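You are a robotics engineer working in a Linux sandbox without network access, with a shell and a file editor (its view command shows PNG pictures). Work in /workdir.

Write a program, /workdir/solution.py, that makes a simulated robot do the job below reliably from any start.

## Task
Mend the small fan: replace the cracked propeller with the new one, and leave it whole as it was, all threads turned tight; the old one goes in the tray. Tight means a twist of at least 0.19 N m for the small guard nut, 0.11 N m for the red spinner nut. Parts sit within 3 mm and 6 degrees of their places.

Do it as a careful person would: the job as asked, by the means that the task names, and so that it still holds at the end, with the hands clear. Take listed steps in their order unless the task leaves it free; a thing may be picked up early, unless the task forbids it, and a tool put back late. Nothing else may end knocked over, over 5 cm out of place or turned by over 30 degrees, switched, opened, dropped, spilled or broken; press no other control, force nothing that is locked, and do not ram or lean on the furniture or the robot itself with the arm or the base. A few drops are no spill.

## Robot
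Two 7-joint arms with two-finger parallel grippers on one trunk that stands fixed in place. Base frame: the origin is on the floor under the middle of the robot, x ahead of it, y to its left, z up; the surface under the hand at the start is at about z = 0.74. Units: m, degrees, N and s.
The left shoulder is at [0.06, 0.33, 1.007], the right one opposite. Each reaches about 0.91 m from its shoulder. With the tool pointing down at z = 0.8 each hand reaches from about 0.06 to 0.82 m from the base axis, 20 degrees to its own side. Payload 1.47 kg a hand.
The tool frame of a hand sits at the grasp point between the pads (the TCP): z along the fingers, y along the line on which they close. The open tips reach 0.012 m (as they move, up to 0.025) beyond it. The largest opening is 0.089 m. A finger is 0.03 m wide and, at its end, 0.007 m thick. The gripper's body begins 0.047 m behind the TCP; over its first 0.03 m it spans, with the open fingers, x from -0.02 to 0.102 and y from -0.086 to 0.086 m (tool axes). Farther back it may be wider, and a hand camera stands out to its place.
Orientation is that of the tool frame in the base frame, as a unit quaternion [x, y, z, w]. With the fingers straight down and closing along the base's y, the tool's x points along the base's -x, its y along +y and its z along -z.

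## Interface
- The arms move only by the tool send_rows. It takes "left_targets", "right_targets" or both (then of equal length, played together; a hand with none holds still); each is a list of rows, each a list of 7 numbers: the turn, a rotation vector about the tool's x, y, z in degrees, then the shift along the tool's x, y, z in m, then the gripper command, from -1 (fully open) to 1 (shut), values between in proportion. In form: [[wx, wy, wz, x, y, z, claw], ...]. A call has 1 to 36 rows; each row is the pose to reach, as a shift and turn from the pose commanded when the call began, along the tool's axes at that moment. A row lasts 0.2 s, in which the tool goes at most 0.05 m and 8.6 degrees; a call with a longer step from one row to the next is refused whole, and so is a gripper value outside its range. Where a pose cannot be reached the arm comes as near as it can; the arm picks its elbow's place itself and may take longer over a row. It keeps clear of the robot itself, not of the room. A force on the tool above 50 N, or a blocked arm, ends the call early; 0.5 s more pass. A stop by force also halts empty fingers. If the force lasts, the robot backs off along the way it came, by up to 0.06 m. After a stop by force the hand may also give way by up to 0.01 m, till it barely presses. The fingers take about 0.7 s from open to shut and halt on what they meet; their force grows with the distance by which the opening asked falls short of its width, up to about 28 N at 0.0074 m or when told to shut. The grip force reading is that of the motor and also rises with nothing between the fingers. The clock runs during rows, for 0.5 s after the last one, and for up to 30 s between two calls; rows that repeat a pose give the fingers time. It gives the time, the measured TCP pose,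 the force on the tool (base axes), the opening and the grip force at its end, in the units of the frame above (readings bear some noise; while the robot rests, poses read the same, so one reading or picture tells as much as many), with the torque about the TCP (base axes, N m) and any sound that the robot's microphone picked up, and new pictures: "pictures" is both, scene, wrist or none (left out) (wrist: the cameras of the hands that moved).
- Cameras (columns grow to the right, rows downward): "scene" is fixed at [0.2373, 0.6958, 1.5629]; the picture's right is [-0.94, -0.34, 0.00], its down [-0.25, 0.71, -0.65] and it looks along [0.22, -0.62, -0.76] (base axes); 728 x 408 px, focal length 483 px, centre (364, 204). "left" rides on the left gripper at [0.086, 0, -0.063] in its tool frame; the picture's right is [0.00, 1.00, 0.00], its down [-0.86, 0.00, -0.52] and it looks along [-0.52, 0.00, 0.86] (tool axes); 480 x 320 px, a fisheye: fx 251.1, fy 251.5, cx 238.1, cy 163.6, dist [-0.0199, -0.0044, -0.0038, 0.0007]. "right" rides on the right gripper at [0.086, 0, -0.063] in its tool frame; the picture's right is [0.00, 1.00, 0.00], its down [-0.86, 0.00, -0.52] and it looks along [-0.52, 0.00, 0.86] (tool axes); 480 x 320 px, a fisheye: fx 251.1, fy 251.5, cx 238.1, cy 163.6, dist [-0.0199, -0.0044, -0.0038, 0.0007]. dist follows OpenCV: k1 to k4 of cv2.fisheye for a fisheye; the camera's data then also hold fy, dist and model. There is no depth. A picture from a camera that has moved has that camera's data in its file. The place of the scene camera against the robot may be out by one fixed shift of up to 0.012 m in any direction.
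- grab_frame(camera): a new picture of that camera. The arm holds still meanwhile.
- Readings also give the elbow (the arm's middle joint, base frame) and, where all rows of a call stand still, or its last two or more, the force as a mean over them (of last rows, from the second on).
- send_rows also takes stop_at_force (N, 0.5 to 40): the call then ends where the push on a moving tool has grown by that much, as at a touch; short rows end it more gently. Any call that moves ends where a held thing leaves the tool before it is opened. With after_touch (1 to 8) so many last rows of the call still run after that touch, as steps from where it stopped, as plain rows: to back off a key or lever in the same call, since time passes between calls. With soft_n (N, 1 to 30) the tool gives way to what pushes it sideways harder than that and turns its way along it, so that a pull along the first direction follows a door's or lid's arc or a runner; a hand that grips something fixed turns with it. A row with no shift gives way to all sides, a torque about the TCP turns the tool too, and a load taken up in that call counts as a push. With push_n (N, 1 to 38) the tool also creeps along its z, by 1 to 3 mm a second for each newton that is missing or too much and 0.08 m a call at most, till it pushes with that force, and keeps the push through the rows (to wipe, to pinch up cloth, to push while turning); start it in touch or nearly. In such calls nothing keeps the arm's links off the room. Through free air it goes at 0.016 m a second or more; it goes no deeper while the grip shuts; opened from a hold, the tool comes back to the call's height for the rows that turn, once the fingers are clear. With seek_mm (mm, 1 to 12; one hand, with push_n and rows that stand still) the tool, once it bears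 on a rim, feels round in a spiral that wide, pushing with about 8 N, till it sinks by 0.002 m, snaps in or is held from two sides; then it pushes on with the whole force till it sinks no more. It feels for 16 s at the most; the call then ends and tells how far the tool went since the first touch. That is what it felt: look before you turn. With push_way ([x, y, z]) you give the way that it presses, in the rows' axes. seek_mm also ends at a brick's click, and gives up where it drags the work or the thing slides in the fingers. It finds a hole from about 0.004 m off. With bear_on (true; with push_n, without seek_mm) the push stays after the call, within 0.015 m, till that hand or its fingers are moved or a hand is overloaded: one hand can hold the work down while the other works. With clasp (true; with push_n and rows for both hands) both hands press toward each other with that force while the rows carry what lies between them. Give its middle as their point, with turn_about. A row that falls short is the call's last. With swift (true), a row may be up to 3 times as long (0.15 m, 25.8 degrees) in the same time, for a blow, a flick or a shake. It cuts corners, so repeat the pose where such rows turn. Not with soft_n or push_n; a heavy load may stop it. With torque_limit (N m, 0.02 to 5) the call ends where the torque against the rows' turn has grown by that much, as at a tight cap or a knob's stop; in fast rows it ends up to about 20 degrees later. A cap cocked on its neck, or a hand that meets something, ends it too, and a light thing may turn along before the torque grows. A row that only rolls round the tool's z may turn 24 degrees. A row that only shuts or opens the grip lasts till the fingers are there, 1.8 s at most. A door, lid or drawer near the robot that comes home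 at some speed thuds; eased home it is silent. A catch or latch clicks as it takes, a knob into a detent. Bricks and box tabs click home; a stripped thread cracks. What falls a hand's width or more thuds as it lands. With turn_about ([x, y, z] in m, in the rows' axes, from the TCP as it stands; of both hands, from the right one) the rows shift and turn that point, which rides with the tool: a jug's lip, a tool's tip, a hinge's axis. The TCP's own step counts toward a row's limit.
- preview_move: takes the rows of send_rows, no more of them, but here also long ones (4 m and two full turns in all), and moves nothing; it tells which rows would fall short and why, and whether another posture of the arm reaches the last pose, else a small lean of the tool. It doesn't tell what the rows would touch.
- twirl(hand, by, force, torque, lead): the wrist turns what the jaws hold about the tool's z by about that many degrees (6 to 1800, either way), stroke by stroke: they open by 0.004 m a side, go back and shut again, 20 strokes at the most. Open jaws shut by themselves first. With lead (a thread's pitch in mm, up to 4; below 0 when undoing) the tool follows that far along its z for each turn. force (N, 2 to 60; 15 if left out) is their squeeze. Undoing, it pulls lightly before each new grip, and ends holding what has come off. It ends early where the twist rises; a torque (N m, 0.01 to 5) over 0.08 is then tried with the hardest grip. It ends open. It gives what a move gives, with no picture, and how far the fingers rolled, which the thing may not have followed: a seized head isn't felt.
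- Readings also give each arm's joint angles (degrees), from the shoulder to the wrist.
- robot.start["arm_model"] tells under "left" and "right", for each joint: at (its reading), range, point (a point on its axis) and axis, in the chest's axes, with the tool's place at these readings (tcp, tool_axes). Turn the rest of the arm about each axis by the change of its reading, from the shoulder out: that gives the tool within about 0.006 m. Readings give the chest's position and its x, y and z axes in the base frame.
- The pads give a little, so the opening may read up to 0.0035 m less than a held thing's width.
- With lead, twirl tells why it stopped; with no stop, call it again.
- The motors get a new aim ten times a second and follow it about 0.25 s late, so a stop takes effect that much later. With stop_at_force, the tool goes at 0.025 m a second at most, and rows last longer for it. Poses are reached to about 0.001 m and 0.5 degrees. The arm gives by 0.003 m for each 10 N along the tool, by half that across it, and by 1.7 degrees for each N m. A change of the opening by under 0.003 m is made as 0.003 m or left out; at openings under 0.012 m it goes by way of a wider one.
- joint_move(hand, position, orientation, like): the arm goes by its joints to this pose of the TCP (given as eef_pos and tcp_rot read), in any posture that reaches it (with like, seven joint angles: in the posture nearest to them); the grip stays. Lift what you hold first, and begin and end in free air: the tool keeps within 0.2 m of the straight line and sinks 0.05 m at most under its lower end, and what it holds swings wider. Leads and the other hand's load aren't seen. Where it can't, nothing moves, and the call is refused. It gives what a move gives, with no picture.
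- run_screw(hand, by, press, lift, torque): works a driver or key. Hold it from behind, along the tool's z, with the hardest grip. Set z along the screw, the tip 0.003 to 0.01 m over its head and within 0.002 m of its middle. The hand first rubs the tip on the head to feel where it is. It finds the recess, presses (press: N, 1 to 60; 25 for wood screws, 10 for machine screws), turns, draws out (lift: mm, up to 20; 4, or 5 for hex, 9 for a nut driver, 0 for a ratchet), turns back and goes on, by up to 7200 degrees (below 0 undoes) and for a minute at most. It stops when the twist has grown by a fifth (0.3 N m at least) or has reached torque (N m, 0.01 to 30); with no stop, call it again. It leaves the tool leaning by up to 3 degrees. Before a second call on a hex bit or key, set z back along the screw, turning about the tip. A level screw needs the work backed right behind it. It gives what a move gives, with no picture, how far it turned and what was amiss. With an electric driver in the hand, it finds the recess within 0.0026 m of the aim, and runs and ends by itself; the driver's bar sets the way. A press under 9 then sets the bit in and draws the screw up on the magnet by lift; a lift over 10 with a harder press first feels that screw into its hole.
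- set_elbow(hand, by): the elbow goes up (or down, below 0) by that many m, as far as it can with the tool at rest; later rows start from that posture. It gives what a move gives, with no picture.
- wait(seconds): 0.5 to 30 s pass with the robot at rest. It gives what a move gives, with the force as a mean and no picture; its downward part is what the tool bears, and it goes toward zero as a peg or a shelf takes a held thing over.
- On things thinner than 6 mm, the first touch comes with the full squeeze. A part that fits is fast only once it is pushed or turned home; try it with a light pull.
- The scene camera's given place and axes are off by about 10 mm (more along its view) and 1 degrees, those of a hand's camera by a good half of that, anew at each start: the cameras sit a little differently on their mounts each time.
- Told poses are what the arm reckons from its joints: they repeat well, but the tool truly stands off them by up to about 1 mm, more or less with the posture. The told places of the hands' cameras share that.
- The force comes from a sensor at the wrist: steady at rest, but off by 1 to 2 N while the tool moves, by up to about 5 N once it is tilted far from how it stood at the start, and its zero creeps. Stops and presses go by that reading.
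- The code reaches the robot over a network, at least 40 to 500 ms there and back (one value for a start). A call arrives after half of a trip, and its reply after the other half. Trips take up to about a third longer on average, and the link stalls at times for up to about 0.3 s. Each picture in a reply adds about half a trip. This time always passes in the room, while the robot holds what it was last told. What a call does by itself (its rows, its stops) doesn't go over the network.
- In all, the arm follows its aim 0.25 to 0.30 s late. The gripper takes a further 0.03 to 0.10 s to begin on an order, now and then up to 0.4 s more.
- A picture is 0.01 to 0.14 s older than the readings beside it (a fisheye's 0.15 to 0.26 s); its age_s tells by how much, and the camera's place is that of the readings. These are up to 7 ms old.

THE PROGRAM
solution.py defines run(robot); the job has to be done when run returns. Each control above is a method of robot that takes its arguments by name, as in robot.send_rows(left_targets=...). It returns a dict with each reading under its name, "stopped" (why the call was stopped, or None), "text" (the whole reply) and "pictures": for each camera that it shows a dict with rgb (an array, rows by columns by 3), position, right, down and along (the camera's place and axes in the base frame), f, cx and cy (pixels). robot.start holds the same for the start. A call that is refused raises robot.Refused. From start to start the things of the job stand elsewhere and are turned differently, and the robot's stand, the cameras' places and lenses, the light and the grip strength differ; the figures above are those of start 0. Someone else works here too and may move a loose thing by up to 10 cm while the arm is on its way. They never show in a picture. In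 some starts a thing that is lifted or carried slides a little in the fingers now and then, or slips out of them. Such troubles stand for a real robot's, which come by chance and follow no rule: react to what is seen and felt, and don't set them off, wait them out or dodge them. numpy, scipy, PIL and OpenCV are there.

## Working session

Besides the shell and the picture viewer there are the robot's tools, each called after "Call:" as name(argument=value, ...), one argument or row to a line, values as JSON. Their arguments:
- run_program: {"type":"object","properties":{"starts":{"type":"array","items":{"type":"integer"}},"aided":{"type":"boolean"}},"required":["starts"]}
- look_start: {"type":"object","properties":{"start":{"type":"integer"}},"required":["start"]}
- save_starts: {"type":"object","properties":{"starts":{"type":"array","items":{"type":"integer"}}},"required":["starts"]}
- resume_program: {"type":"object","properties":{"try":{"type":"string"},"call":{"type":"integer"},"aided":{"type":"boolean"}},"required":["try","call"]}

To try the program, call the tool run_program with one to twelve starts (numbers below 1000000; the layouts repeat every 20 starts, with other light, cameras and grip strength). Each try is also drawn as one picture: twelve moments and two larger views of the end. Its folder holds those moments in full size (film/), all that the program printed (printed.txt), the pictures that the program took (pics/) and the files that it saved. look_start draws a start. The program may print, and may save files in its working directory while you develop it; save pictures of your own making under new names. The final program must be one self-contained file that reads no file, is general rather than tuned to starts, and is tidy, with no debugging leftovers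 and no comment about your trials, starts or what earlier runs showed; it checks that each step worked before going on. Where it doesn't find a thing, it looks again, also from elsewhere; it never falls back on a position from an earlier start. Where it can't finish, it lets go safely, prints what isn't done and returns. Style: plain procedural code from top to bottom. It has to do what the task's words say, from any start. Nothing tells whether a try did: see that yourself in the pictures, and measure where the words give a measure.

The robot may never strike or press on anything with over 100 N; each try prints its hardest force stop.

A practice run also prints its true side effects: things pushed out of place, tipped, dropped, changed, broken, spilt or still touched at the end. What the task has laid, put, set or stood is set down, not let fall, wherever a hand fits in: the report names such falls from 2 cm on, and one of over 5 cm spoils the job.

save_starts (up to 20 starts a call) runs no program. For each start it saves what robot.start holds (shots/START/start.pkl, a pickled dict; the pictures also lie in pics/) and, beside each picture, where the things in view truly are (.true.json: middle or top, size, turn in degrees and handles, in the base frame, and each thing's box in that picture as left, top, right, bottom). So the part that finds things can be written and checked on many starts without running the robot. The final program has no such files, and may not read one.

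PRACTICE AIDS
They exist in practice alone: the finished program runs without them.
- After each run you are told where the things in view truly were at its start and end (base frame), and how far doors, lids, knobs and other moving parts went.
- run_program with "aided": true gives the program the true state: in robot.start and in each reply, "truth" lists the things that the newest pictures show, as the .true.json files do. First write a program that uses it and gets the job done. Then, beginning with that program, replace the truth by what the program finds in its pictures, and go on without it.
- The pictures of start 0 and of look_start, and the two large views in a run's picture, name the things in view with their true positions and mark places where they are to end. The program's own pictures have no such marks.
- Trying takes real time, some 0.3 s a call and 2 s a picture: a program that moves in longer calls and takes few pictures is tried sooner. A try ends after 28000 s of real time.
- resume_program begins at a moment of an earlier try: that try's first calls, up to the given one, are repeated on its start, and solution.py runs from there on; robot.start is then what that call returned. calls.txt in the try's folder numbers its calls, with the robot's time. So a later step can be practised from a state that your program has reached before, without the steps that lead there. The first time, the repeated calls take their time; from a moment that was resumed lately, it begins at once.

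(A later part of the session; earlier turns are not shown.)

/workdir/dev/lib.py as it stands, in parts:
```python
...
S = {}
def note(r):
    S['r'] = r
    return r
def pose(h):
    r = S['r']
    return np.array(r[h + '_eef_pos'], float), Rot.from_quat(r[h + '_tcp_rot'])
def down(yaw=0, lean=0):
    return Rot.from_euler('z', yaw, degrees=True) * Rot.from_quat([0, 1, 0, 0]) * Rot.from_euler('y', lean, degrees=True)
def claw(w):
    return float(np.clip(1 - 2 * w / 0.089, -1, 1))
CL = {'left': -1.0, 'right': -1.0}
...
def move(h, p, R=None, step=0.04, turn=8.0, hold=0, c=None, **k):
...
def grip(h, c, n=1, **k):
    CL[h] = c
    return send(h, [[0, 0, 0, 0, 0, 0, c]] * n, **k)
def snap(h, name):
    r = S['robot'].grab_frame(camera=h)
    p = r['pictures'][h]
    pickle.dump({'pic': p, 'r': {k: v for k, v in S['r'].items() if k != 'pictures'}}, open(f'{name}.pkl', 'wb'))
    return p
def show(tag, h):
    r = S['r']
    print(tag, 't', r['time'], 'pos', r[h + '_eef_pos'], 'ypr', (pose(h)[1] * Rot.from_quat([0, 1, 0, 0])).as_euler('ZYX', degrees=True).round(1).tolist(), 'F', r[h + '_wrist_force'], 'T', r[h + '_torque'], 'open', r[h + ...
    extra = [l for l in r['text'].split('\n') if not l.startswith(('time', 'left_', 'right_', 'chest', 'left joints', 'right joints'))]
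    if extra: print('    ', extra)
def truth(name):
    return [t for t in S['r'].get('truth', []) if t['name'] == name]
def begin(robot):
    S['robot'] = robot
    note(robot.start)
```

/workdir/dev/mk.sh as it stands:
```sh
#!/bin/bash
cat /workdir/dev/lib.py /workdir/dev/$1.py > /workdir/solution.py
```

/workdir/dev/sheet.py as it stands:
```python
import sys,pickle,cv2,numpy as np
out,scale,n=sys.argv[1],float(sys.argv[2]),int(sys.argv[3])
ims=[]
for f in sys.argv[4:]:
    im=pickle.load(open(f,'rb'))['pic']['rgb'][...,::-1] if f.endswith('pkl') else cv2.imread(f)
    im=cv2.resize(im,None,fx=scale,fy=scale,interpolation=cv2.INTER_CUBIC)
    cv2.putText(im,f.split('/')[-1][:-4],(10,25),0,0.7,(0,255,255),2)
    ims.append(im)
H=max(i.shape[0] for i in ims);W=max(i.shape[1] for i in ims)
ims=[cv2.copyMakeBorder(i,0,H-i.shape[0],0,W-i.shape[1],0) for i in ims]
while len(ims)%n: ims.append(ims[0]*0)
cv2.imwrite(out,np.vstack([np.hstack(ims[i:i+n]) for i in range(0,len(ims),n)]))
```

View /workdir/v/a.png

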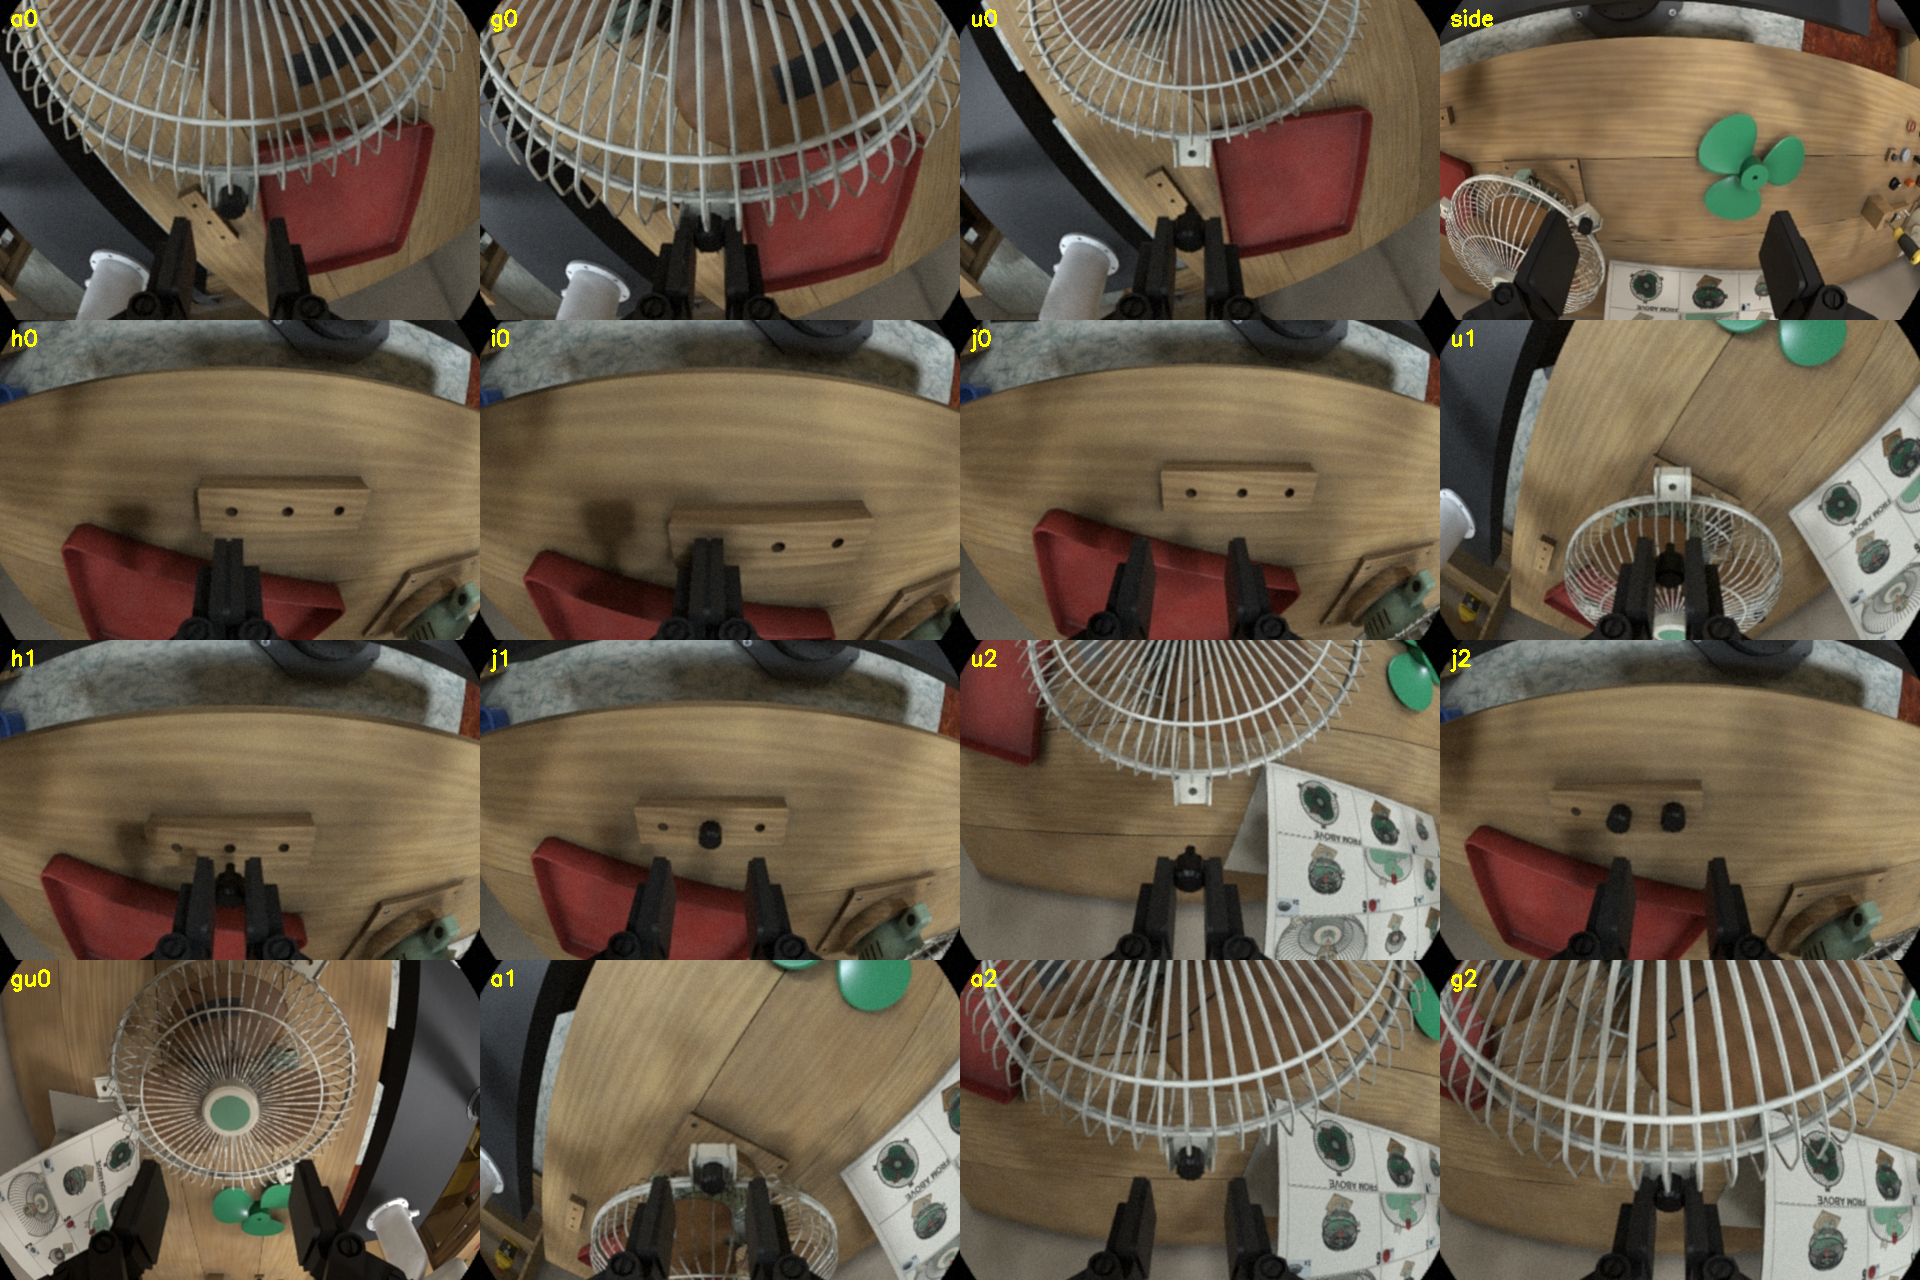

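```bash
cd /workdir/runs/003_start0; sed -n 14,32p calls.txt | cut -c1-250; ls film
```

```text
14 23.0 s send_rows
15 24.5 s send_rows
16 26.1 s send_rows
17 27.6 s send_rows
18 29.1 s send_rows
19 29.3 s grab_frame
20 31.0 s send_rows
21 33.4 s send_rows
22 36.5 s send_rows
23 40.0 s send_rows
24 40.1 s grab_frame
25 42.5 s send_rows
26 46.4 s send_rows
27 48.5 s send_rows
28 48.6 s grab_frame
29 52.2 s send_rows
30 52.4 s grab_frame
31 53.8 s send_rows
32 55.3 s send_rows
00_0s.png
01_12s.png
02_23s.png
03_29s.png
04_42s.png
05_54s.png
06_65s.png
07_75s.png
08_88s.png
09_93s.png
10_106s.png
11_114s.png
```

View /workdir/runs/003_start0/film.png

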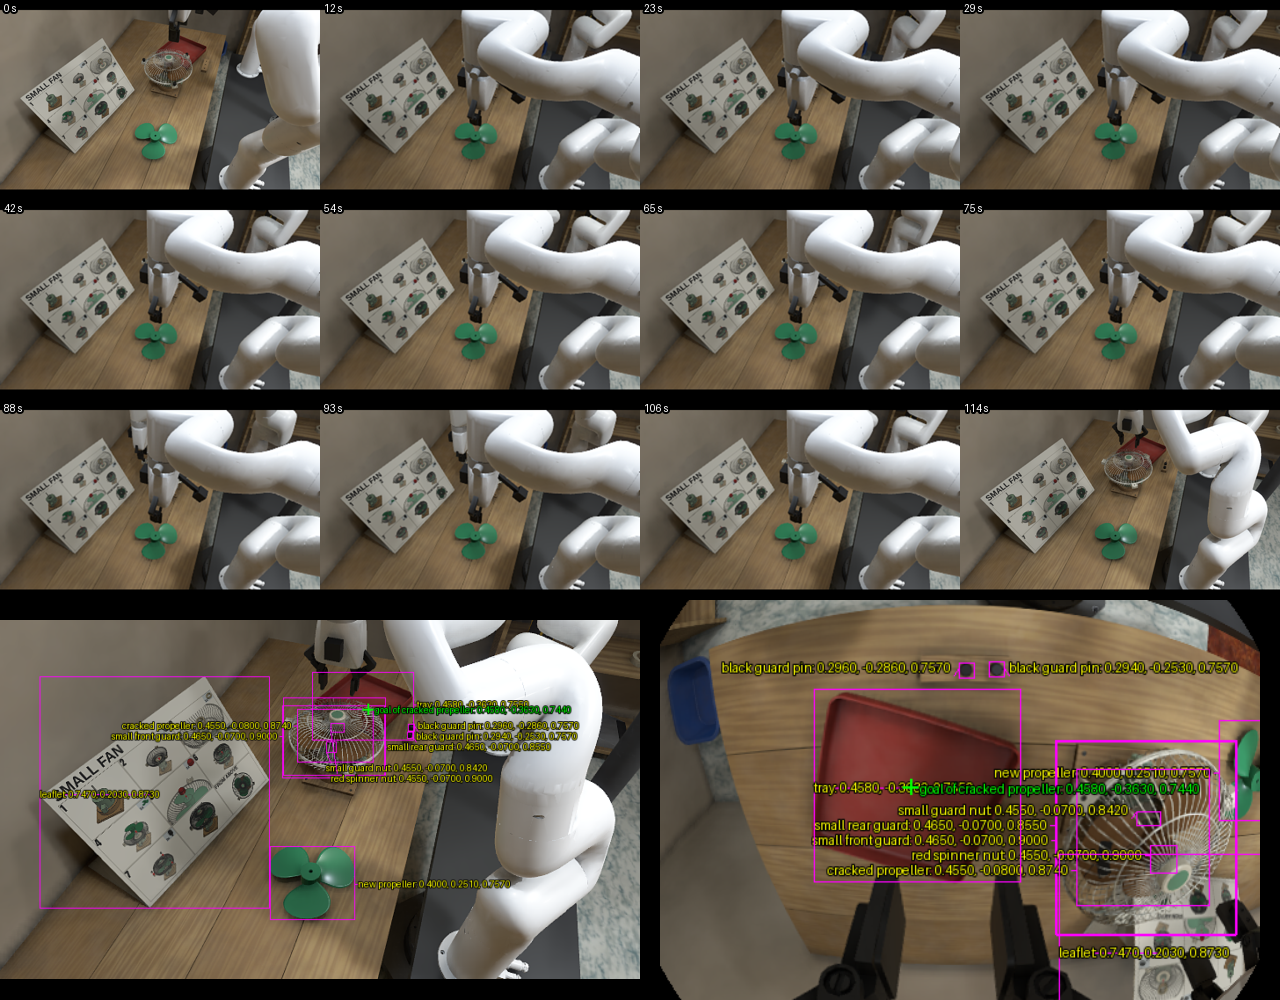

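```bash
cd /workdir; python3 - <<'EOF'
s=open('dev/lib.py').read()
s=s.replace("""def note(r):
    S['r'] = r
""","""def note(r):
    S['r'] = r
    extra = [l[:200] for l in r['text'].split('\\n') if not l.startswith(('time', 'left_', 'right_', 'chest', 'left joints', 'right joints'))]
    if extra: print('    ', r.get('time'), extra)
""")
s=s.replace("""    if extra: print('    ', extra)\n""","")
s=s.replace(""", r['stopped'] or '')""",")")
open('dev/lib.py','w').write(s)
EOF
cat > dev/e3.py <<'EOF'
def run(robot):
    S['robot'] = robot
    note(robot.wait(seconds=0.5))
    L, R = 'left', 'right'
    CL[R] = 1
    show('0', R)
    move(R, [0.30, -0.19, 0.97], down(-90)); show('1', R)
    move(R, [0.30, -0.05, 1.0], down(-90)); show('2', R)
    move(L, [0.30, 0.12, 1.0], down(-90 + 180, 0)); show('L', L); show('3', R)
    move(L, [0.30, 0.12, 1.0], down(0, 0), hold=2); show('L', L); show('4', R)
    move(L, [0.35, 0.35, 1.1], down(0)); show('5', R)
    move(R, [0.30, -0.317, 0.97], down(0)); show('6', R)
    move(R, [0.30, -0.317, 0.81], down(0)); show('7', R)
    move(R, [0.30, -0.1, 1.05], down(0)); 
    print(robot.grab_frame(camera='right')['truth'])
EOF
dev/mk.sh e3
```

```text
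(no output)
```

Call:
resume_program(
  try="003_start0",
  call=19,
  aided=true,
)

```text
start 0: the program ran to its end; ended at 52 s after 10 calls; force stops 0; side effects: none; picture: runs/004_start0/film.png
truly, at the start (base frame, m): new propeller middle [0.4, 0.251, 0.757], turned -138.0 degrees; small front guard middle [0.465, -0.07, 0.9], turned -90.0 degrees; small rear guard middle [0.465, -0.07, 0.855], turned -90.0 degrees; small guard nut middle [0.455, -0.07, 0.842], turned -90.0 degrees; red spinner nut middle [0.455, -0.07, 0.9], turned -90.0 degrees; black guard pin middle [0.582, -0.07, 0.876], turned -90.0 degrees; black guard pin middle [0.391, 0.04, 0.876], turned -90.0 degrees; black guard pin middle [0.392, -0.18, 0.876], turned -90.0 degrees; cracked propeller middle [0.455, -0.08, 0.874], turned -90.0 degrees; guard scrap top [0.458, -0.363, 0.744], turned -109.0 degrees
truly, at the end (base frame, m): new propeller middle [0.4, 0.251, 0.757], turned -138.0 degrees; small front guard middle [0.465, -0.07, 0.9], turned -90.0 degrees; small rear guard middle [0.465, -0.07, 0.855], turned -90.0 degrees; small guard nut middle [0.455, -0.07, 0.842], turned -90.0 degrees; red spinner nut middle [0.455, -0.07, 0.9], turned -90.0 degrees; black guard pin middle [0.582, -0.07, 0.876], turned -90.0 degrees; black guard pin middle [0.391, 0.04, 0.876], turned -90.0 degrees; black guard pin middle [0.32, -0.193, 0.748], turned -106.0 degrees; cracked propeller middle [0.455, -0.08, 0.874], turned -90.0 degrees; guard scrap top [0.458, -0.363, 0.744], turned -109.0 degrees; yellow cross screwdriver middle [0.519, 0.625, 0.848], turned 83.0 degrees; tray middle [0.458, -0.363, 0.755], turned -109.0 degrees; rubber cord bush middle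 [0.385, 0.62, 0.755], turned -90.0 degrees
 ypr [2.2, 2.5, 5.0] F [10.6, 6.7, -0.4] T [-0.47, 0.77, 0.76] open 0.0884 gf 0.1 J7 -134.6
4 t 41.1 pos [0.2966, -0.0518, 0.9989] ypr [-88.0, 0.6, 1.1] F [-10.3, -6.6, 0.1] T [0.48, -0.7, 0.94] open 0.0 gf 22.8 J7 -42.4
5 t 43.2 pos [0.3004, -0.0509, 0.9999] ypr [-90.0, 0.2, 0.0] F [0.0, 0.0, -0.3] T [-0.01, 0.0, 0.0] open 0.0 gf 22.8 J7 -41.2
6 t 47.2 pos [0.3002, -0.3155, 0.9715] ypr [-0.2, -0.0, -0.2] F [0.1, 0.0, -0.1] T [-0.01, 0.02, 0.0] open 0.0 gf 22.6 J7 -144.9
7 t 48.9 pos [0.2988, -0.3173, 0.8098] ypr [0.2, 0.0, -0.1] F [0.2, 0.0, -0.1] T [-0.01, 0.03, 0.0] open 0.0 gf 22.8 J7 -142.5
[{'name': 'new propeller', 'centre': [0.4, 0.251, 0.757], 'size': [0.174, 0.185, 0.034], 'yaw': -138.0, 'tilt': 0, 'foot_top_z': [0.74, 0.774]}, {'name': 'small front guard', 'centre': [0.465, -0.07, 0.9], 'size': [0.246, 0.254, 0.06], 'yaw': -90.0, 'tilt': 0, 'foot_top_z': [0.87, 0.93]}, {'name': 'small rear guard', 'centre': [0.465, -0.07, 0.855], 'size': [0.25, 0.254, 0.045], 'yaw': -90.0, 'tilt': 0, 'foot_top_z': [0.832, 0.877]}, {'name': 'small guard nut', 'centre': [0.455, -0.07, 0.842], 'size': [0.048, 0.05, 0.014], 'yaw': -90.0, 'tilt': 0, 'foot_top_z': [0.835, 0.849]}, {'name': 'red spinner nut', 'centre': [0.455, -0.07, 0.9], 'size': [0.029, 0.03, 0.018], 'yaw': -90.0, 'tilt': 0, 'foot_top_z': [0.891, 0.909]}, {'name': 'black guard pin', 'centre': [0.582, -0.07, 0.876], 'size': [0.015, 0.015, 0.026], 'yaw': -90.0, 'tilt': 0, 'foot_top_z': [0.863, 0.888]}, {'name': 'black guard pin', 'centre': [0.391, 0.04, 0.876], 'size': [0.015, 0.015, 0.026], 'yaw': -90.0, 'tilt': 0, 'foot_top_z': [0.863, 0.888]}, {'name': 'black guard pin', 'centre': [0.32, -0.193, 0.748], 'size': [0.015, 0.015, 0.026], 'yaw': -106.0, 'tilt': 90, 'foot_top_z':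 [0.737, 0.758]}, {'name': 'cracked propeller', 'centre': [0.455, -0.08, 0.874], 'size': [0.174, 0.185, 0.034], 'yaw': -90.0, 'tilt': 0, 'foot_top_z': [0.857, 0.891]}, {'name': 'guard scrap', 'top': [0.458, -0.363, 0.744], 'size': [0.229, 0.219], 'yaw': -109.0}, {'name': 'yellow cross screwdriver', 'centre': [0.519, 0.625, 0.848], 'size': [0.204, 0.034, 0.031], 'yaw': 83.0, 'tilt': 86, 'foot_top_z': [0.745, 0.951], 'handles': [[0.519, 0.621, 0.904]]}, {'name': 'tray', 'centre': [0.458, -0.363, 0.755], 'size': [0.235, 0.225, 0.03], 'yaw': -109.0, 'tilt': 0, 'foot_top_z': [0.74, 0.77]}, {'name': 'rubber cord bush', 'centre': [0.385, 0.62, 0.755], 'size': [0.015, 0.016, 0.018], 'yaw': -90.0, 'tilt': 0, 'foot_top_z': [0.746, 0.764]}]
```

```bash
cd /workdir/runs/004_start0; head -9 printed.txt | cut -c1-220; sed -n 1,40p ../003_start0/printed.txt | grep -c heard
```

```text
0 t 30.5 pos [0.3887, -0.1845, 0.9742] ypr [-120.3, 0.5, -0.1] F [0.0, 0.1, -0.3] T [-0.01, 0.01, 0.0] open 0.0147 gf 27.9 J7 -33.1
     32.2 ['heard: thud', 'stopped in row 4 (right hand): the held thing left the tool; the commanded pose is now the measured one']
1 t 32.2 pos [0.2998, -0.1903, 0.9692] ypr [-89.8, -0.3, -0.2] F [0.1, 0.1, -0.1] T [-0.02, 0.02, 0.01] open 0.0 gf 22.5 J7 -53.6
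2 t 34.5 pos [0.3005, -0.0509, 0.9999] ypr [-90.0, 0.2, 0.0] F [0.0, 0.0, -0.2] T [0.0, 0.0, 0.0] open 0.0 gf 23.1 J7 -41.2
L t 37.6 pos [0.3012, 0.1288, 1.0028] ypr [89.4, 5.8, -1.3] F [-9.3, 36.8, 9.2] T [-3.81, -0.75, -0.81] open 0.0888 gf 0.0 J7 -60.3
3 t 37.6 pos [0.3064, -0.066, 0.9913] ypr [-92.9, 2.9, -2.1] F [9.6, -36.4, -9.2] T [2.38, 0.87, -0.83] open 0.0 gf 23.2 J7 -43.2
L t 41.1 pos [0.3031, 0.1144, 0.9963] ypr [2.2, 2.5, 5.0] F [10.6, 6.7, -0.4] T [-0.47, 0.77, 0.76] open 0.0884 gf 0.1 J7 -134.6
4 t 41.1 pos [0.2966, -0.0518, 0.9989] ypr [-88.0, 0.6, 1.1] F [-10.3, -6.6, 0.1] T [0.48, -0.7, 0.94] open 0.0 gf 22.8 J7 -42.4
5 t 43.2 pos [0.3004, -0.0509, 0.9999] ypr [-90.0, 0.2, 0.0] F [0.0, 0.0, -0.3] T [-0.01, 0.0, 0.0] open 0.0 gf 22.8 J7 -41.2
3
```

```bash
cd /workdir; cat > dev/e4.py <<'EOF'
def tr(cam, *names):
    r = S['robot'].grab_frame(camera=cam)
    for t in r['truth']:
        if any(n in t['name'] for n in names): print('      T', t['name'], t.get('centre'), t['yaw'], t.get('tilt'), t.get('foot_top_z'))
def run(robot):
    S['robot'] = robot
    note(robot.wait(seconds=0.5))
    C = np.array([0.455, -0.07, 0])
    L, R = 'left', 'right'
    move(R, [0.3, -0.4, 1.1], down(0), c=-1)
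    move(L, C + [0, 0, 0.96], down(90), c=claw(0.046), hold=2); show('L', L)
    move(L, C + [0, 0, 0.93], down(90), step=0.002, stop_at_force=3); show('touch', L)
    move(L, pose(L)[0] + [0, 0, 0.0015], down(90)); grip(L, 1); show('grip', L); snap(L, 'g0')
    p0 = pose(L)[0]
    move(L, p0 + [0, 0, 0.005], down(90), step=0.003, hold=2); show('lift', L)
    move(L, p0 + [0, 0, 0.08], down(90), step=0.02, hold=2); show('lift', L); snap(L, 'g1'); tr('left', 'front')
    G = np.array([0.64, 0.06, 0]) 
    G = np.array([0.36, 0.45, 0])
    move(L, G + [0, 0, p0[2] + 0.08], down(90), hold=2); show('carry', L); snap(L, 'g2'); tr('left', 'front')
    move(L, [0.35, 0.3, 1.1], down(90), hold=2); show('carry', L)
    move(R, C + [0, 0, 1.05], down(-90), hold=2); snap(R, 'n0')
    move(R, C + [0, 0, 0.96], down(-90), hold=2); snap(R, 'n1')
    move(R, C + [0, 0, 0.917], down(-90), c=claw(0.045), stop_at_force=4); show('nut', R); snap(R, 'n2')
    grip(R, 1); show('grip', R); tr('right', 'spinner', 'cracked')
    for a in (-20, 0, 20, 0):
        move(R, pose(R)[0], down(-90 + a), turn=3, torque_limit=0.4, hold=2); show('turn %d' % a, R); tr('right', 'spinner', 'cracked')
EOF
dev/mk.sh e4
```

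```text
(no output)
```

Call:
resume_program(
  try="003_start0",
  call=75,
  aided=true,
)

```text
start 0: the program ran to its end; ended at 155 s after 31 calls; force stops 0; side effects: guard pin2 on the floor; guard spinner is still touched; guard front is still touched; picture: runs/005_start0/film.png
truly, at the start (base frame, m): new propeller middle [0.4, 0.251, 0.757], turned -138.0 degrees; small front guard middle [0.465, -0.07, 0.9], turned -90.0 degrees; small rear guard middle [0.465, -0.07, 0.855], turned -90.0 degrees; small guard nut middle [0.455, -0.07, 0.842], turned -90.0 degrees; red spinner nut middle [0.455, -0.07, 0.9], turned -90.0 degrees; black guard pin middle [0.582, -0.07, 0.876], turned -90.0 degrees; black guard pin middle [0.391, 0.04, 0.876], turned -90.0 degrees; black guard pin middle [0.392, -0.18, 0.876], turned -90.0 degrees; cracked propeller middle [0.455, -0.08, 0.874], turned -90.0 degrees; guard scrap top [0.458, -0.363, 0.744], turned -109.0 degrees
truly, at the end (base frame, m): new propeller middle [0.4, 0.251, 0.757], turned -138.0 degrees; small front guard middle [0.357, 0.298, 1.054], turned -92.0 degrees; small rear guard middle [0.464, -0.07, 0.854], turned -90.0 degrees; small guard nut middle [0.455, -0.07, 0.842], turned -90.0 degrees; red spinner nut middle [0.455, -0.07, 0.9], turned -71.0 degrees; black guard pin middle [0.471, 0.292, 1.017], turned -90.0 degrees; black guard pin middle [0.295, -0.317, 0.757], turned 30.0 degrees; cracked propeller middle [0.455, -0.08, 0.874], turned -90.0 degrees; tray middle [0.458, -0.363, 0.755], turned -109.0 degrees; leaflet middle [0.747, 0.203, 0.873], turned -103.0 degrees; yellow cross screwdriver middle [0.519, 0.625, 0.848], turned 83.0 degrees
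.046 gf 0.1 J7 -42.6
grip t 124.1 pos [0.4547, -0.0696, 0.9418] ypr [90.3, 0.2, -0.2] F [0.1, 0.0, 0.0] T [0.01, 0.05, 0.05] open 0.0399 gf 28.0 J7 -42.4
lift t 125.8 pos [0.4549, -0.0692, 0.9432] ypr [90.4, 0.2, 0.4] F [2.2, -2.3, -5.0] T [-0.01, 0.12, 0.24] open 0.0399 gf 28.1 J7 -42.7
     127.8 ['heard: pop, pop']
lift t 127.8 pos [0.4545, -0.0699, 1.025] ypr [89.5, -0.0, -0.3] F [0.1, 0.0, -1.5] T [0.0, 0.01, -0.01] open 0.0407 gf 27.7 J7 -43.3
      T small front guard [0.461, -0.072, 0.979] -93.0 8 [0.926, 1.031]
carry t 132.1 pos [0.3592, 0.4493, 1.0246] ypr [90.2, -0.5, -0.0] F [0.1, -0.2, -1.7] T [0.03, 0.01, -0.01] open 0.0403 gf 28.1 J7 -95.8
      T small front guard [0.366, 0.448, 0.978] -92.0 6 [0.93, 1.025]
carry t 134.7 pos [0.3498, 0.2998, 1.1] ypr [90.2, 0.1, 0.1] F [0.3, -0.2, -1.4] T [0.04, 0.04, 0.0] open 0.0403 gf 27.9 J7 -77.9
nut t 142.7 pos [0.4551, -0.0698, 0.9171] ypr [-89.7, 0.1, 0.1] F [0.1, 0.3, -0.1] T [-0.05, 0.01, 0.01] open 0.0451 gf 0.1 J7 -57.8
grip t 144.1 pos [0.4552, -0.0698, 0.9171] ypr [-89.8, 0.1, 0.1] F [0.1, 0.2, 0.0] T [-0.04, -0.02, 0.0] open 0.03 gf 28.4 J7 -57.8
      T red spinner nut [0.455, -0.07, 0.9] -90.0 0 [0.891, 0.909]
      T cracked propeller [0.455, -0.08, 0.874] -90.0 0 [0.857, 0.891]
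     147.0 ['stopped in row 9 (right hand): the torque grew by the amount asked; the commanded pose is now the measured one']
turn -20 t 147.0 pos [0.4555, -0.0696, 0.9173] ypr [-108.1, -0.2, -0.1] F [0.4, 0.6, -0.3] T [-0.02, -0.02, -0.14] open 0.0283 gf 27.9 J7 -39.5
      T red spinner nut [0.455, -0.07, 0.9] -90.0 0 [0.891, 0.909]
      T cracked propeller [0.455, -0.08, 0.874] -90.0 0 [0.857, 0.891]
turn 0 t 149.7 pos [0.4553, -0.0697, 0.9174] ypr [-90.1, -0.1, -0.2] F [1.0, -0.1, -0.1] T [-0.03, 0.25, -0.09] open 0.0283 gf 27.9 J7 -57.4
      T red spinner nut [0.455, -0.07, 0.9] -71.0 0 [0.891, 0.909]
      T cracked propeller [0.455, -0.08, 0.874] -90.0 0 [0.857, 0.891]
turn 20 t 152.4 pos [0.4551, -0.0698, 0.9174] ypr [-69.9, 0.2, 0.0] F [0.4, 0.1, 0.3] T [-0.04, 0.1, 0.0] open 0.0283 gf 28.3 J7 -77.7
      T red spinner nut [0.455, -0.07, 0.9] -51.0 0 [0.891, 0.909]
      T cracked propeller [0.455, -0.08, 0.874] -90.0 0 [0.857, 0.891]
turn 0 t 155.2 pos [0.4553, -0.0697, 0.9174] ypr [-89.8, 0.0, 0.0] F [0.2, 0.0, 0.0] T [-0.02, 0.02, 0.06] open 0.0283 gf 27.7 J7 -57.6
      T red spinner nut [0.455, -0.07, 0.9] -71.0 0 [0.891, 0.909]
      T cracked propeller [0.455, -0.08, 0.874] -90.0 0 [0.857, 0.891]
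```

```bash
cd /workdir/runs/005_start0; head -6 printed.txt | cut -c1-220; wc -l calls.txt; tail -n +70 calls.txt | head -10;  python3 ../../dev/sheet.py ../../v/a.png 1.3 3 g0.pkl g1.pkl g2.pkl n0.pkl n1.pkl n2.pkl
```

```text
L t 118.2 pos [0.4545, -0.0699, 0.9603] ypr [89.8, -0.2, -0.1] F [0.3, 0.0, 0.2] T [0.0, 0.04, 0.0] open 0.046 gf 0.1 J7 -42.7
     121.5 ["stopped in row 14 (left hand): the force on the tool changed by as much as was asked; the commanded pose now lies on the row's line, as far along as the tool got"]
touch t 121.5 pos [0.4549, -0.0698, 0.9401] ypr [89.8, -0.2, 0.0] F [0.1, 0.1, 1.0] T [0.01, 0.02, -0.01] open 0.046 gf 0.1 J7 -42.6
grip t 124.1 pos [0.4547, -0.0696, 0.9418] ypr [90.3, 0.2, -0.2] F [0.1, 0.0, 0.0] T [0.01, 0.05, 0.05] open 0.0399 gf 28.0 J7 -42.4
lift t 125.8 pos [0.4549, -0.0692, 0.9432] ypr [90.4, 0.2, 0.4] F [2.2, -2.3, -5.0] T [-0.01, 0.12, 0.24] open 0.0399 gf 28.1 J7 -42.7
     127.8 ['heard: pop, pop']
106 calls.txt
70 107.1 s send_rows
71 107.2 s grab_frame
72 108.8 s send_rows
73 110.1 s send_rows
74 113.7 s send_rows
75 113.8 s grab_frame
76 115.0 s wait
77 116.7 s send_rows
78 118.2 s send_rows
79 121.5 s send_rows
```

View /workdir/v/a.png

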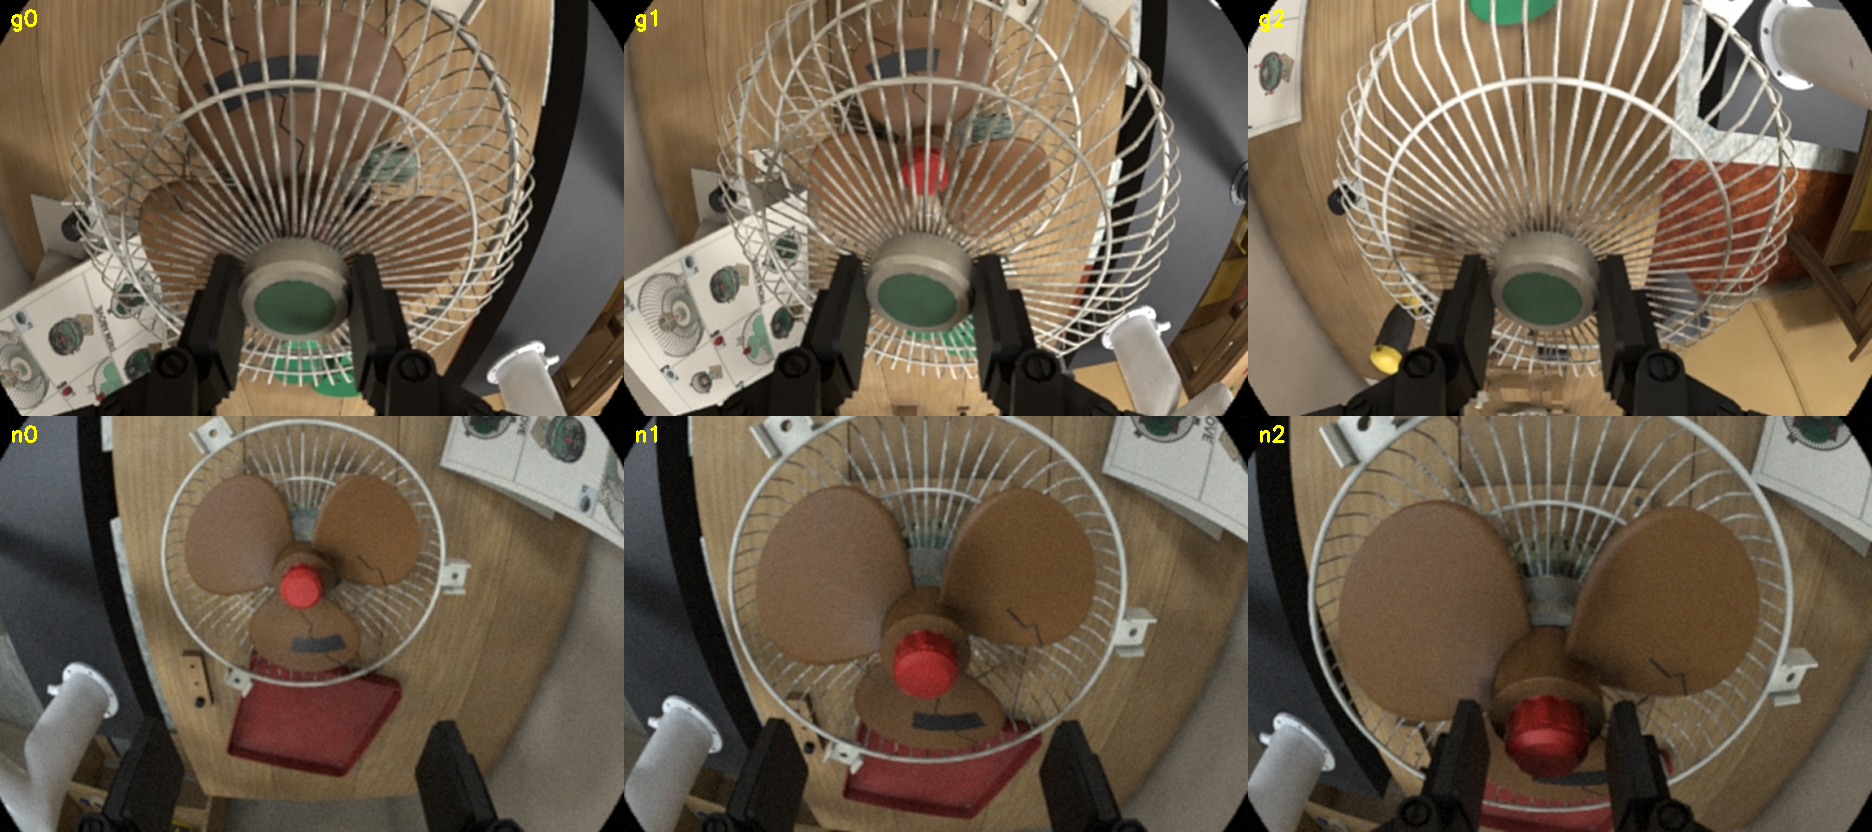

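```bash
cd /workdir; cat >> dev/lib.py <<'EOF'
def tr(cam, *names):
    r = S['robot'].grab_frame(camera=cam)
    out = []
    for t in r['truth']:
        if any(n in t['name'] for n in names):
            print('      T', t['name'], t.get('centre'), t['yaw'], t.get('tilt'), t.get('foot_top_z')); out.append(t)
    return out
def fine(h, p, R, tol=0.0004):
    move(h, p, R, hold=1)
    for _ in range(3):
        if np.linalg.norm(pose(h)[0] - p) < tol: break
        move(h, p, R, hold=1)
def U(a):
    return np.array([np.cos(np.radians(a)), np.sin(np.radians(a)), 0])
def Z(z):
    return np.array([0, 0, z])
L, R = 'left', 'right'
EOF
cat > dev/e5.py <<'EOF'
def run(robot):
    begin(robot)
    C = np.array([0.455, -0.07, 0])
    move(L, [0.35, 0.4, 1.1], down(0))
    for i, a in enumerate([240, 120, 0]):
        P = C + (0.127 + 0.004) * U(a)
        yaw = {240: -120, 120: -60, 0: 0}[a]
        side = 1 if a != 120 else -1
        move(R, P + Z(0.98), down(yaw), c=claw(0.035))
        fine(R, P + Z(0.92), down(yaw))
        move(R, P + Z(0.895), down(yaw), step=0.003, stop_at_force=3); show('down', R)
        move(R, pose(R)[0] + Z(0.001), down(yaw))
        grip(R, 1); show('grip', R)
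        p0 = pose(R)[0]
        move(R, p0 + Z(0.025), down(yaw), step=0.003); show('pull', R)
        move(R, p0 + Z(0.07), down(yaw), hold=2); tr(R, 'pin')
        H = C + [-0.16 + 0.004 * side, -0.215 + 0.032 * (i - 1), 0]
        move(R, H + Z(0.97), down(0))
        fine(R, H + Z(0.80), down(0)); show('over hole', R); tr(R, 'pin')
        move(R, H + Z(0.775), down(0), step=0.003, stop_at_force=4); show('in hole', R)
        grip(R, claw(0.035))
        move(R, H + Z(0.98), down(0))
    move(R, [0.3, -0.4, 1.1], down(0), c=-1)
    move(L, C + Z(1.05), down(90), c=claw(0.046))
    fine(L, C + Z(0.955), down(90))
    move(L, C + Z(0.9415), down(90), step=0.004, stop_at_force=3); grip(L, 1); show('grip', L)
    p0 = pose(L)[0]
    move(L, p0 + Z(0.01), down(90), step=0.003, hold=2); show('lift', L)
    move(L, p0 + Z(0.08), down(90), step=0.02, hold=2); show('lift', L); tr(L, 'front')
    G = np.array([0.375, 0.47, 0])
    move(L, G + Z(p0[2] + 0.08), down(90), hold=2); show('carry', L); tr(L, 'front')
    move(R, C + Z(1.0), down(-90), c=claw(0.045))
    fine(R, C + Z(0.917), down(-90))
    for k in range(4):
        note(robot.twirl(hand=R, by=-720, force=28, lead=-1.0)); show('twirl', R); tr(R, 'spinner', 'cracked'); snap(R, f't{k}')
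        if S['r']['right_gripper_force'] > 5: break
    CL[R] = 1; grip(R, 1)
    move(R, pose(R)[0] + Z(0.05), hold=2); snap(R, 'nut_up'); show('up', R); tr(R, 'spinner')
EOF
dev/mk.sh e5
```

```text
(no output)
```

Call:
run_program(
  starts=[0],
  aided=true,
)

```text
start 0: the program ran to its end; ended at 319 s after 84 calls; force stops 0; side effects: guard spinner is still touched; guard front is still touched; picture: runs/006_start0/film.png
truly, at the start (base frame, m): new propeller middle [0.4, 0.251, 0.757], turned -138.0 degrees; small front guard middle [0.465, -0.07, 0.9], turned -90.0 degrees; small rear guard middle [0.465, -0.07, 0.855], turned -90.0 degrees; small guard nut middle [0.455, -0.07, 0.842], turned -90.0 degrees; red spinner nut middle [0.455, -0.07, 0.9], turned -90.0 degrees; black guard pin middle [0.582, -0.07, 0.876], turned -90.0 degrees; black guard pin middle [0.391, 0.04, 0.876], turned -90.0 degrees; black guard pin middle [0.392, -0.18, 0.876], turned -90.0 degrees; cracked propeller middle [0.455, -0.08, 0.874], turned -90.0 degrees; guard scrap top [0.458, -0.363, 0.744], turned -109.0 degrees
truly, at the end (base frame, m): new propeller middle [0.4, 0.251, 0.757], turned -138.0 degrees; small front guard middle [0.383, 0.47, 0.979], turned -89.0 degrees; small rear guard middle [0.465, -0.07, 0.855], turned -90.0 degrees; small guard nut middle [0.455, -0.07, 0.842], turned -90.0 degrees; red spinner nut middle [0.455, -0.07, 0.961], turned -87.0 degrees; black guard pin middle [0.296, -0.253, 0.757], turned -79.0 degrees; black guard pin middle [0.296, -0.285, 0.757], turned -30.0 degrees; black guard pin middle [0.294, -0.317, 0.757], turned 30.0 degrees; cracked propeller middle [0.455, -0.08, 0.874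], turned -90.0 degrees; guard scrap top [0.458, -0.363, 0.744], turned -109.0 degrees; yellow cross screwdriver middle [0.519, 0.625, 0.848], turned 83.0 degrees; tray middle [0.458, -0.363, 0.755], turned -109.0 degrees; pole clamp knob middle [0.555, 0.716, 0.769], turned -90.0 degrees; leaflet middle [0.747, 0.203, 0.873], turned -103.0 degrees
ed spinner nut [0.455, -0.07, 0.9] -90.0 0 [0.891, 0.909]
      T black guard pin [0.296, -0.252, 0.769] -90.0 1 [0.756, 0.782]
      T black guard pin [0.296, -0.285, 0.757] -30.0 0 [0.744, 0.77]
      T black guard pin [0.294, -0.317, 0.757] 30.0 0 [0.744, 0.77]
     81.6 ["stopped in row 2 (right hand): the force on the tool changed by as much as was asked; the commanded pose now lies on the row's line, as far along as the tool got"]
in hole t 81.6 pos [0.2993, -0.2523, 0.7987] ypr [-0.2, -0.1, -0.1] F [0.0, -0.2, 0.2] T [-0.02, 0.02, 0.0] open 0.0147 gf 27.7 J7 -129.4
grip t 99.4 pos [0.4553, -0.0698, 0.9414] ypr [89.5, 0.2, 0.2] F [-0.1, 0.0, -0.2] T [-0.05, 0.0, -0.02] open 0.0399 gf 28.0 J7 -46.4
lift t 101.3 pos [0.4552, -0.0698, 0.9516] ypr [90.0, 0.2, 0.2] F [0.1, -0.1, -1.4] T [0.02, 0.02, -0.01] open 0.0399 gf 27.9 J7 -45.8
lift t 103.2 pos [0.4551, -0.0704, 1.021] ypr [90.0, -0.4, -0.1] F [0.3, -0.1, -1.4] T [0.02, 0.04, -0.01] open 0.0399 gf 27.3 J7 -45.1
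      T small front guard [0.465, -0.07, 0.98] -90.0 1 [0.948, 1.012]
carry t 107.3 pos [0.373, 0.4698, 1.0208] ypr [90.2, -0.1, -0.1] F [0.2, -0.4, -1.3] T [0.05, 0.03, -0.01] open 0.0399 gf 27.4 J7 -94.2
      T small front guard [0.383, 0.47, 0.979] -90.0 0 [0.948, 1.01]
     186.0 ['fingers rolled: -720.0', 'strokes: 6']
twirl t 186.0 pos [0.4552, -0.0705, 0.9187] ypr [-90.8, -0.5, -0.2] F [-0.1, 0.2, -0.4] T [-0.04, -0.02, 0.0] open 0.0447 gf 0.2 J7 -55.2
      T red spinner nut [0.455, -0.07, 0.902] -89.0 0 [0.893, 0.911]
      T cracked propeller [0.455, -0.08, 0.874] -90.0 0 [0.857, 0.891]
     251.3 ['fingers rolled: -720.0', 'strokes: 6']
twirl t 251.3 pos [0.4551, -0.0698, 0.9201] ypr [-90.8, -0.5, 0.2] F [0.0, 0.0, -0.4] T [0.0, -0.01, 0.0] open 0.0447 gf 0.1 J7 -54.4
      T red spinner nut [0.455, -0.07, 0.904] -88.0 0 [0.895, 0.913]
      T cracked propeller [0.455, -0.08, 0.874] -90.0 0 [0.857, 0.891]
     315.3 ['fingers rolled: -720.0', 'strokes: 6', 'stopped: it has come off its thread and is still held']
twirl t 315.3 pos [0.4551, -0.0698, 0.9279] ypr [-90.6, -0.5, 0.3] F [-0.1, 0.0, -0.7] T [-0.02, -0.02, 0.0] open 0.03 gf 27.6 J7 -54.5
      T red spinner nut [0.455, -0.07, 0.911] -87.0 0 [0.902, 0.92]
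      T cracked propeller [0.455, -0.08, 0.874] -90.0 0 [0.857, 0.891]
up t 318.1 pos [0.4551, -0.0693, 0.9777] ypr [-90.6, -0.5, 0.3] F [-0.1, -0.1, -0.6] T [0.0, -0.03, 0.0] open 0.03 gf 28.1 J7 -55.3
      T red spinner nut [0.455, -0.069, 0.961] -87.0 0 [0.952, 0.97]
```

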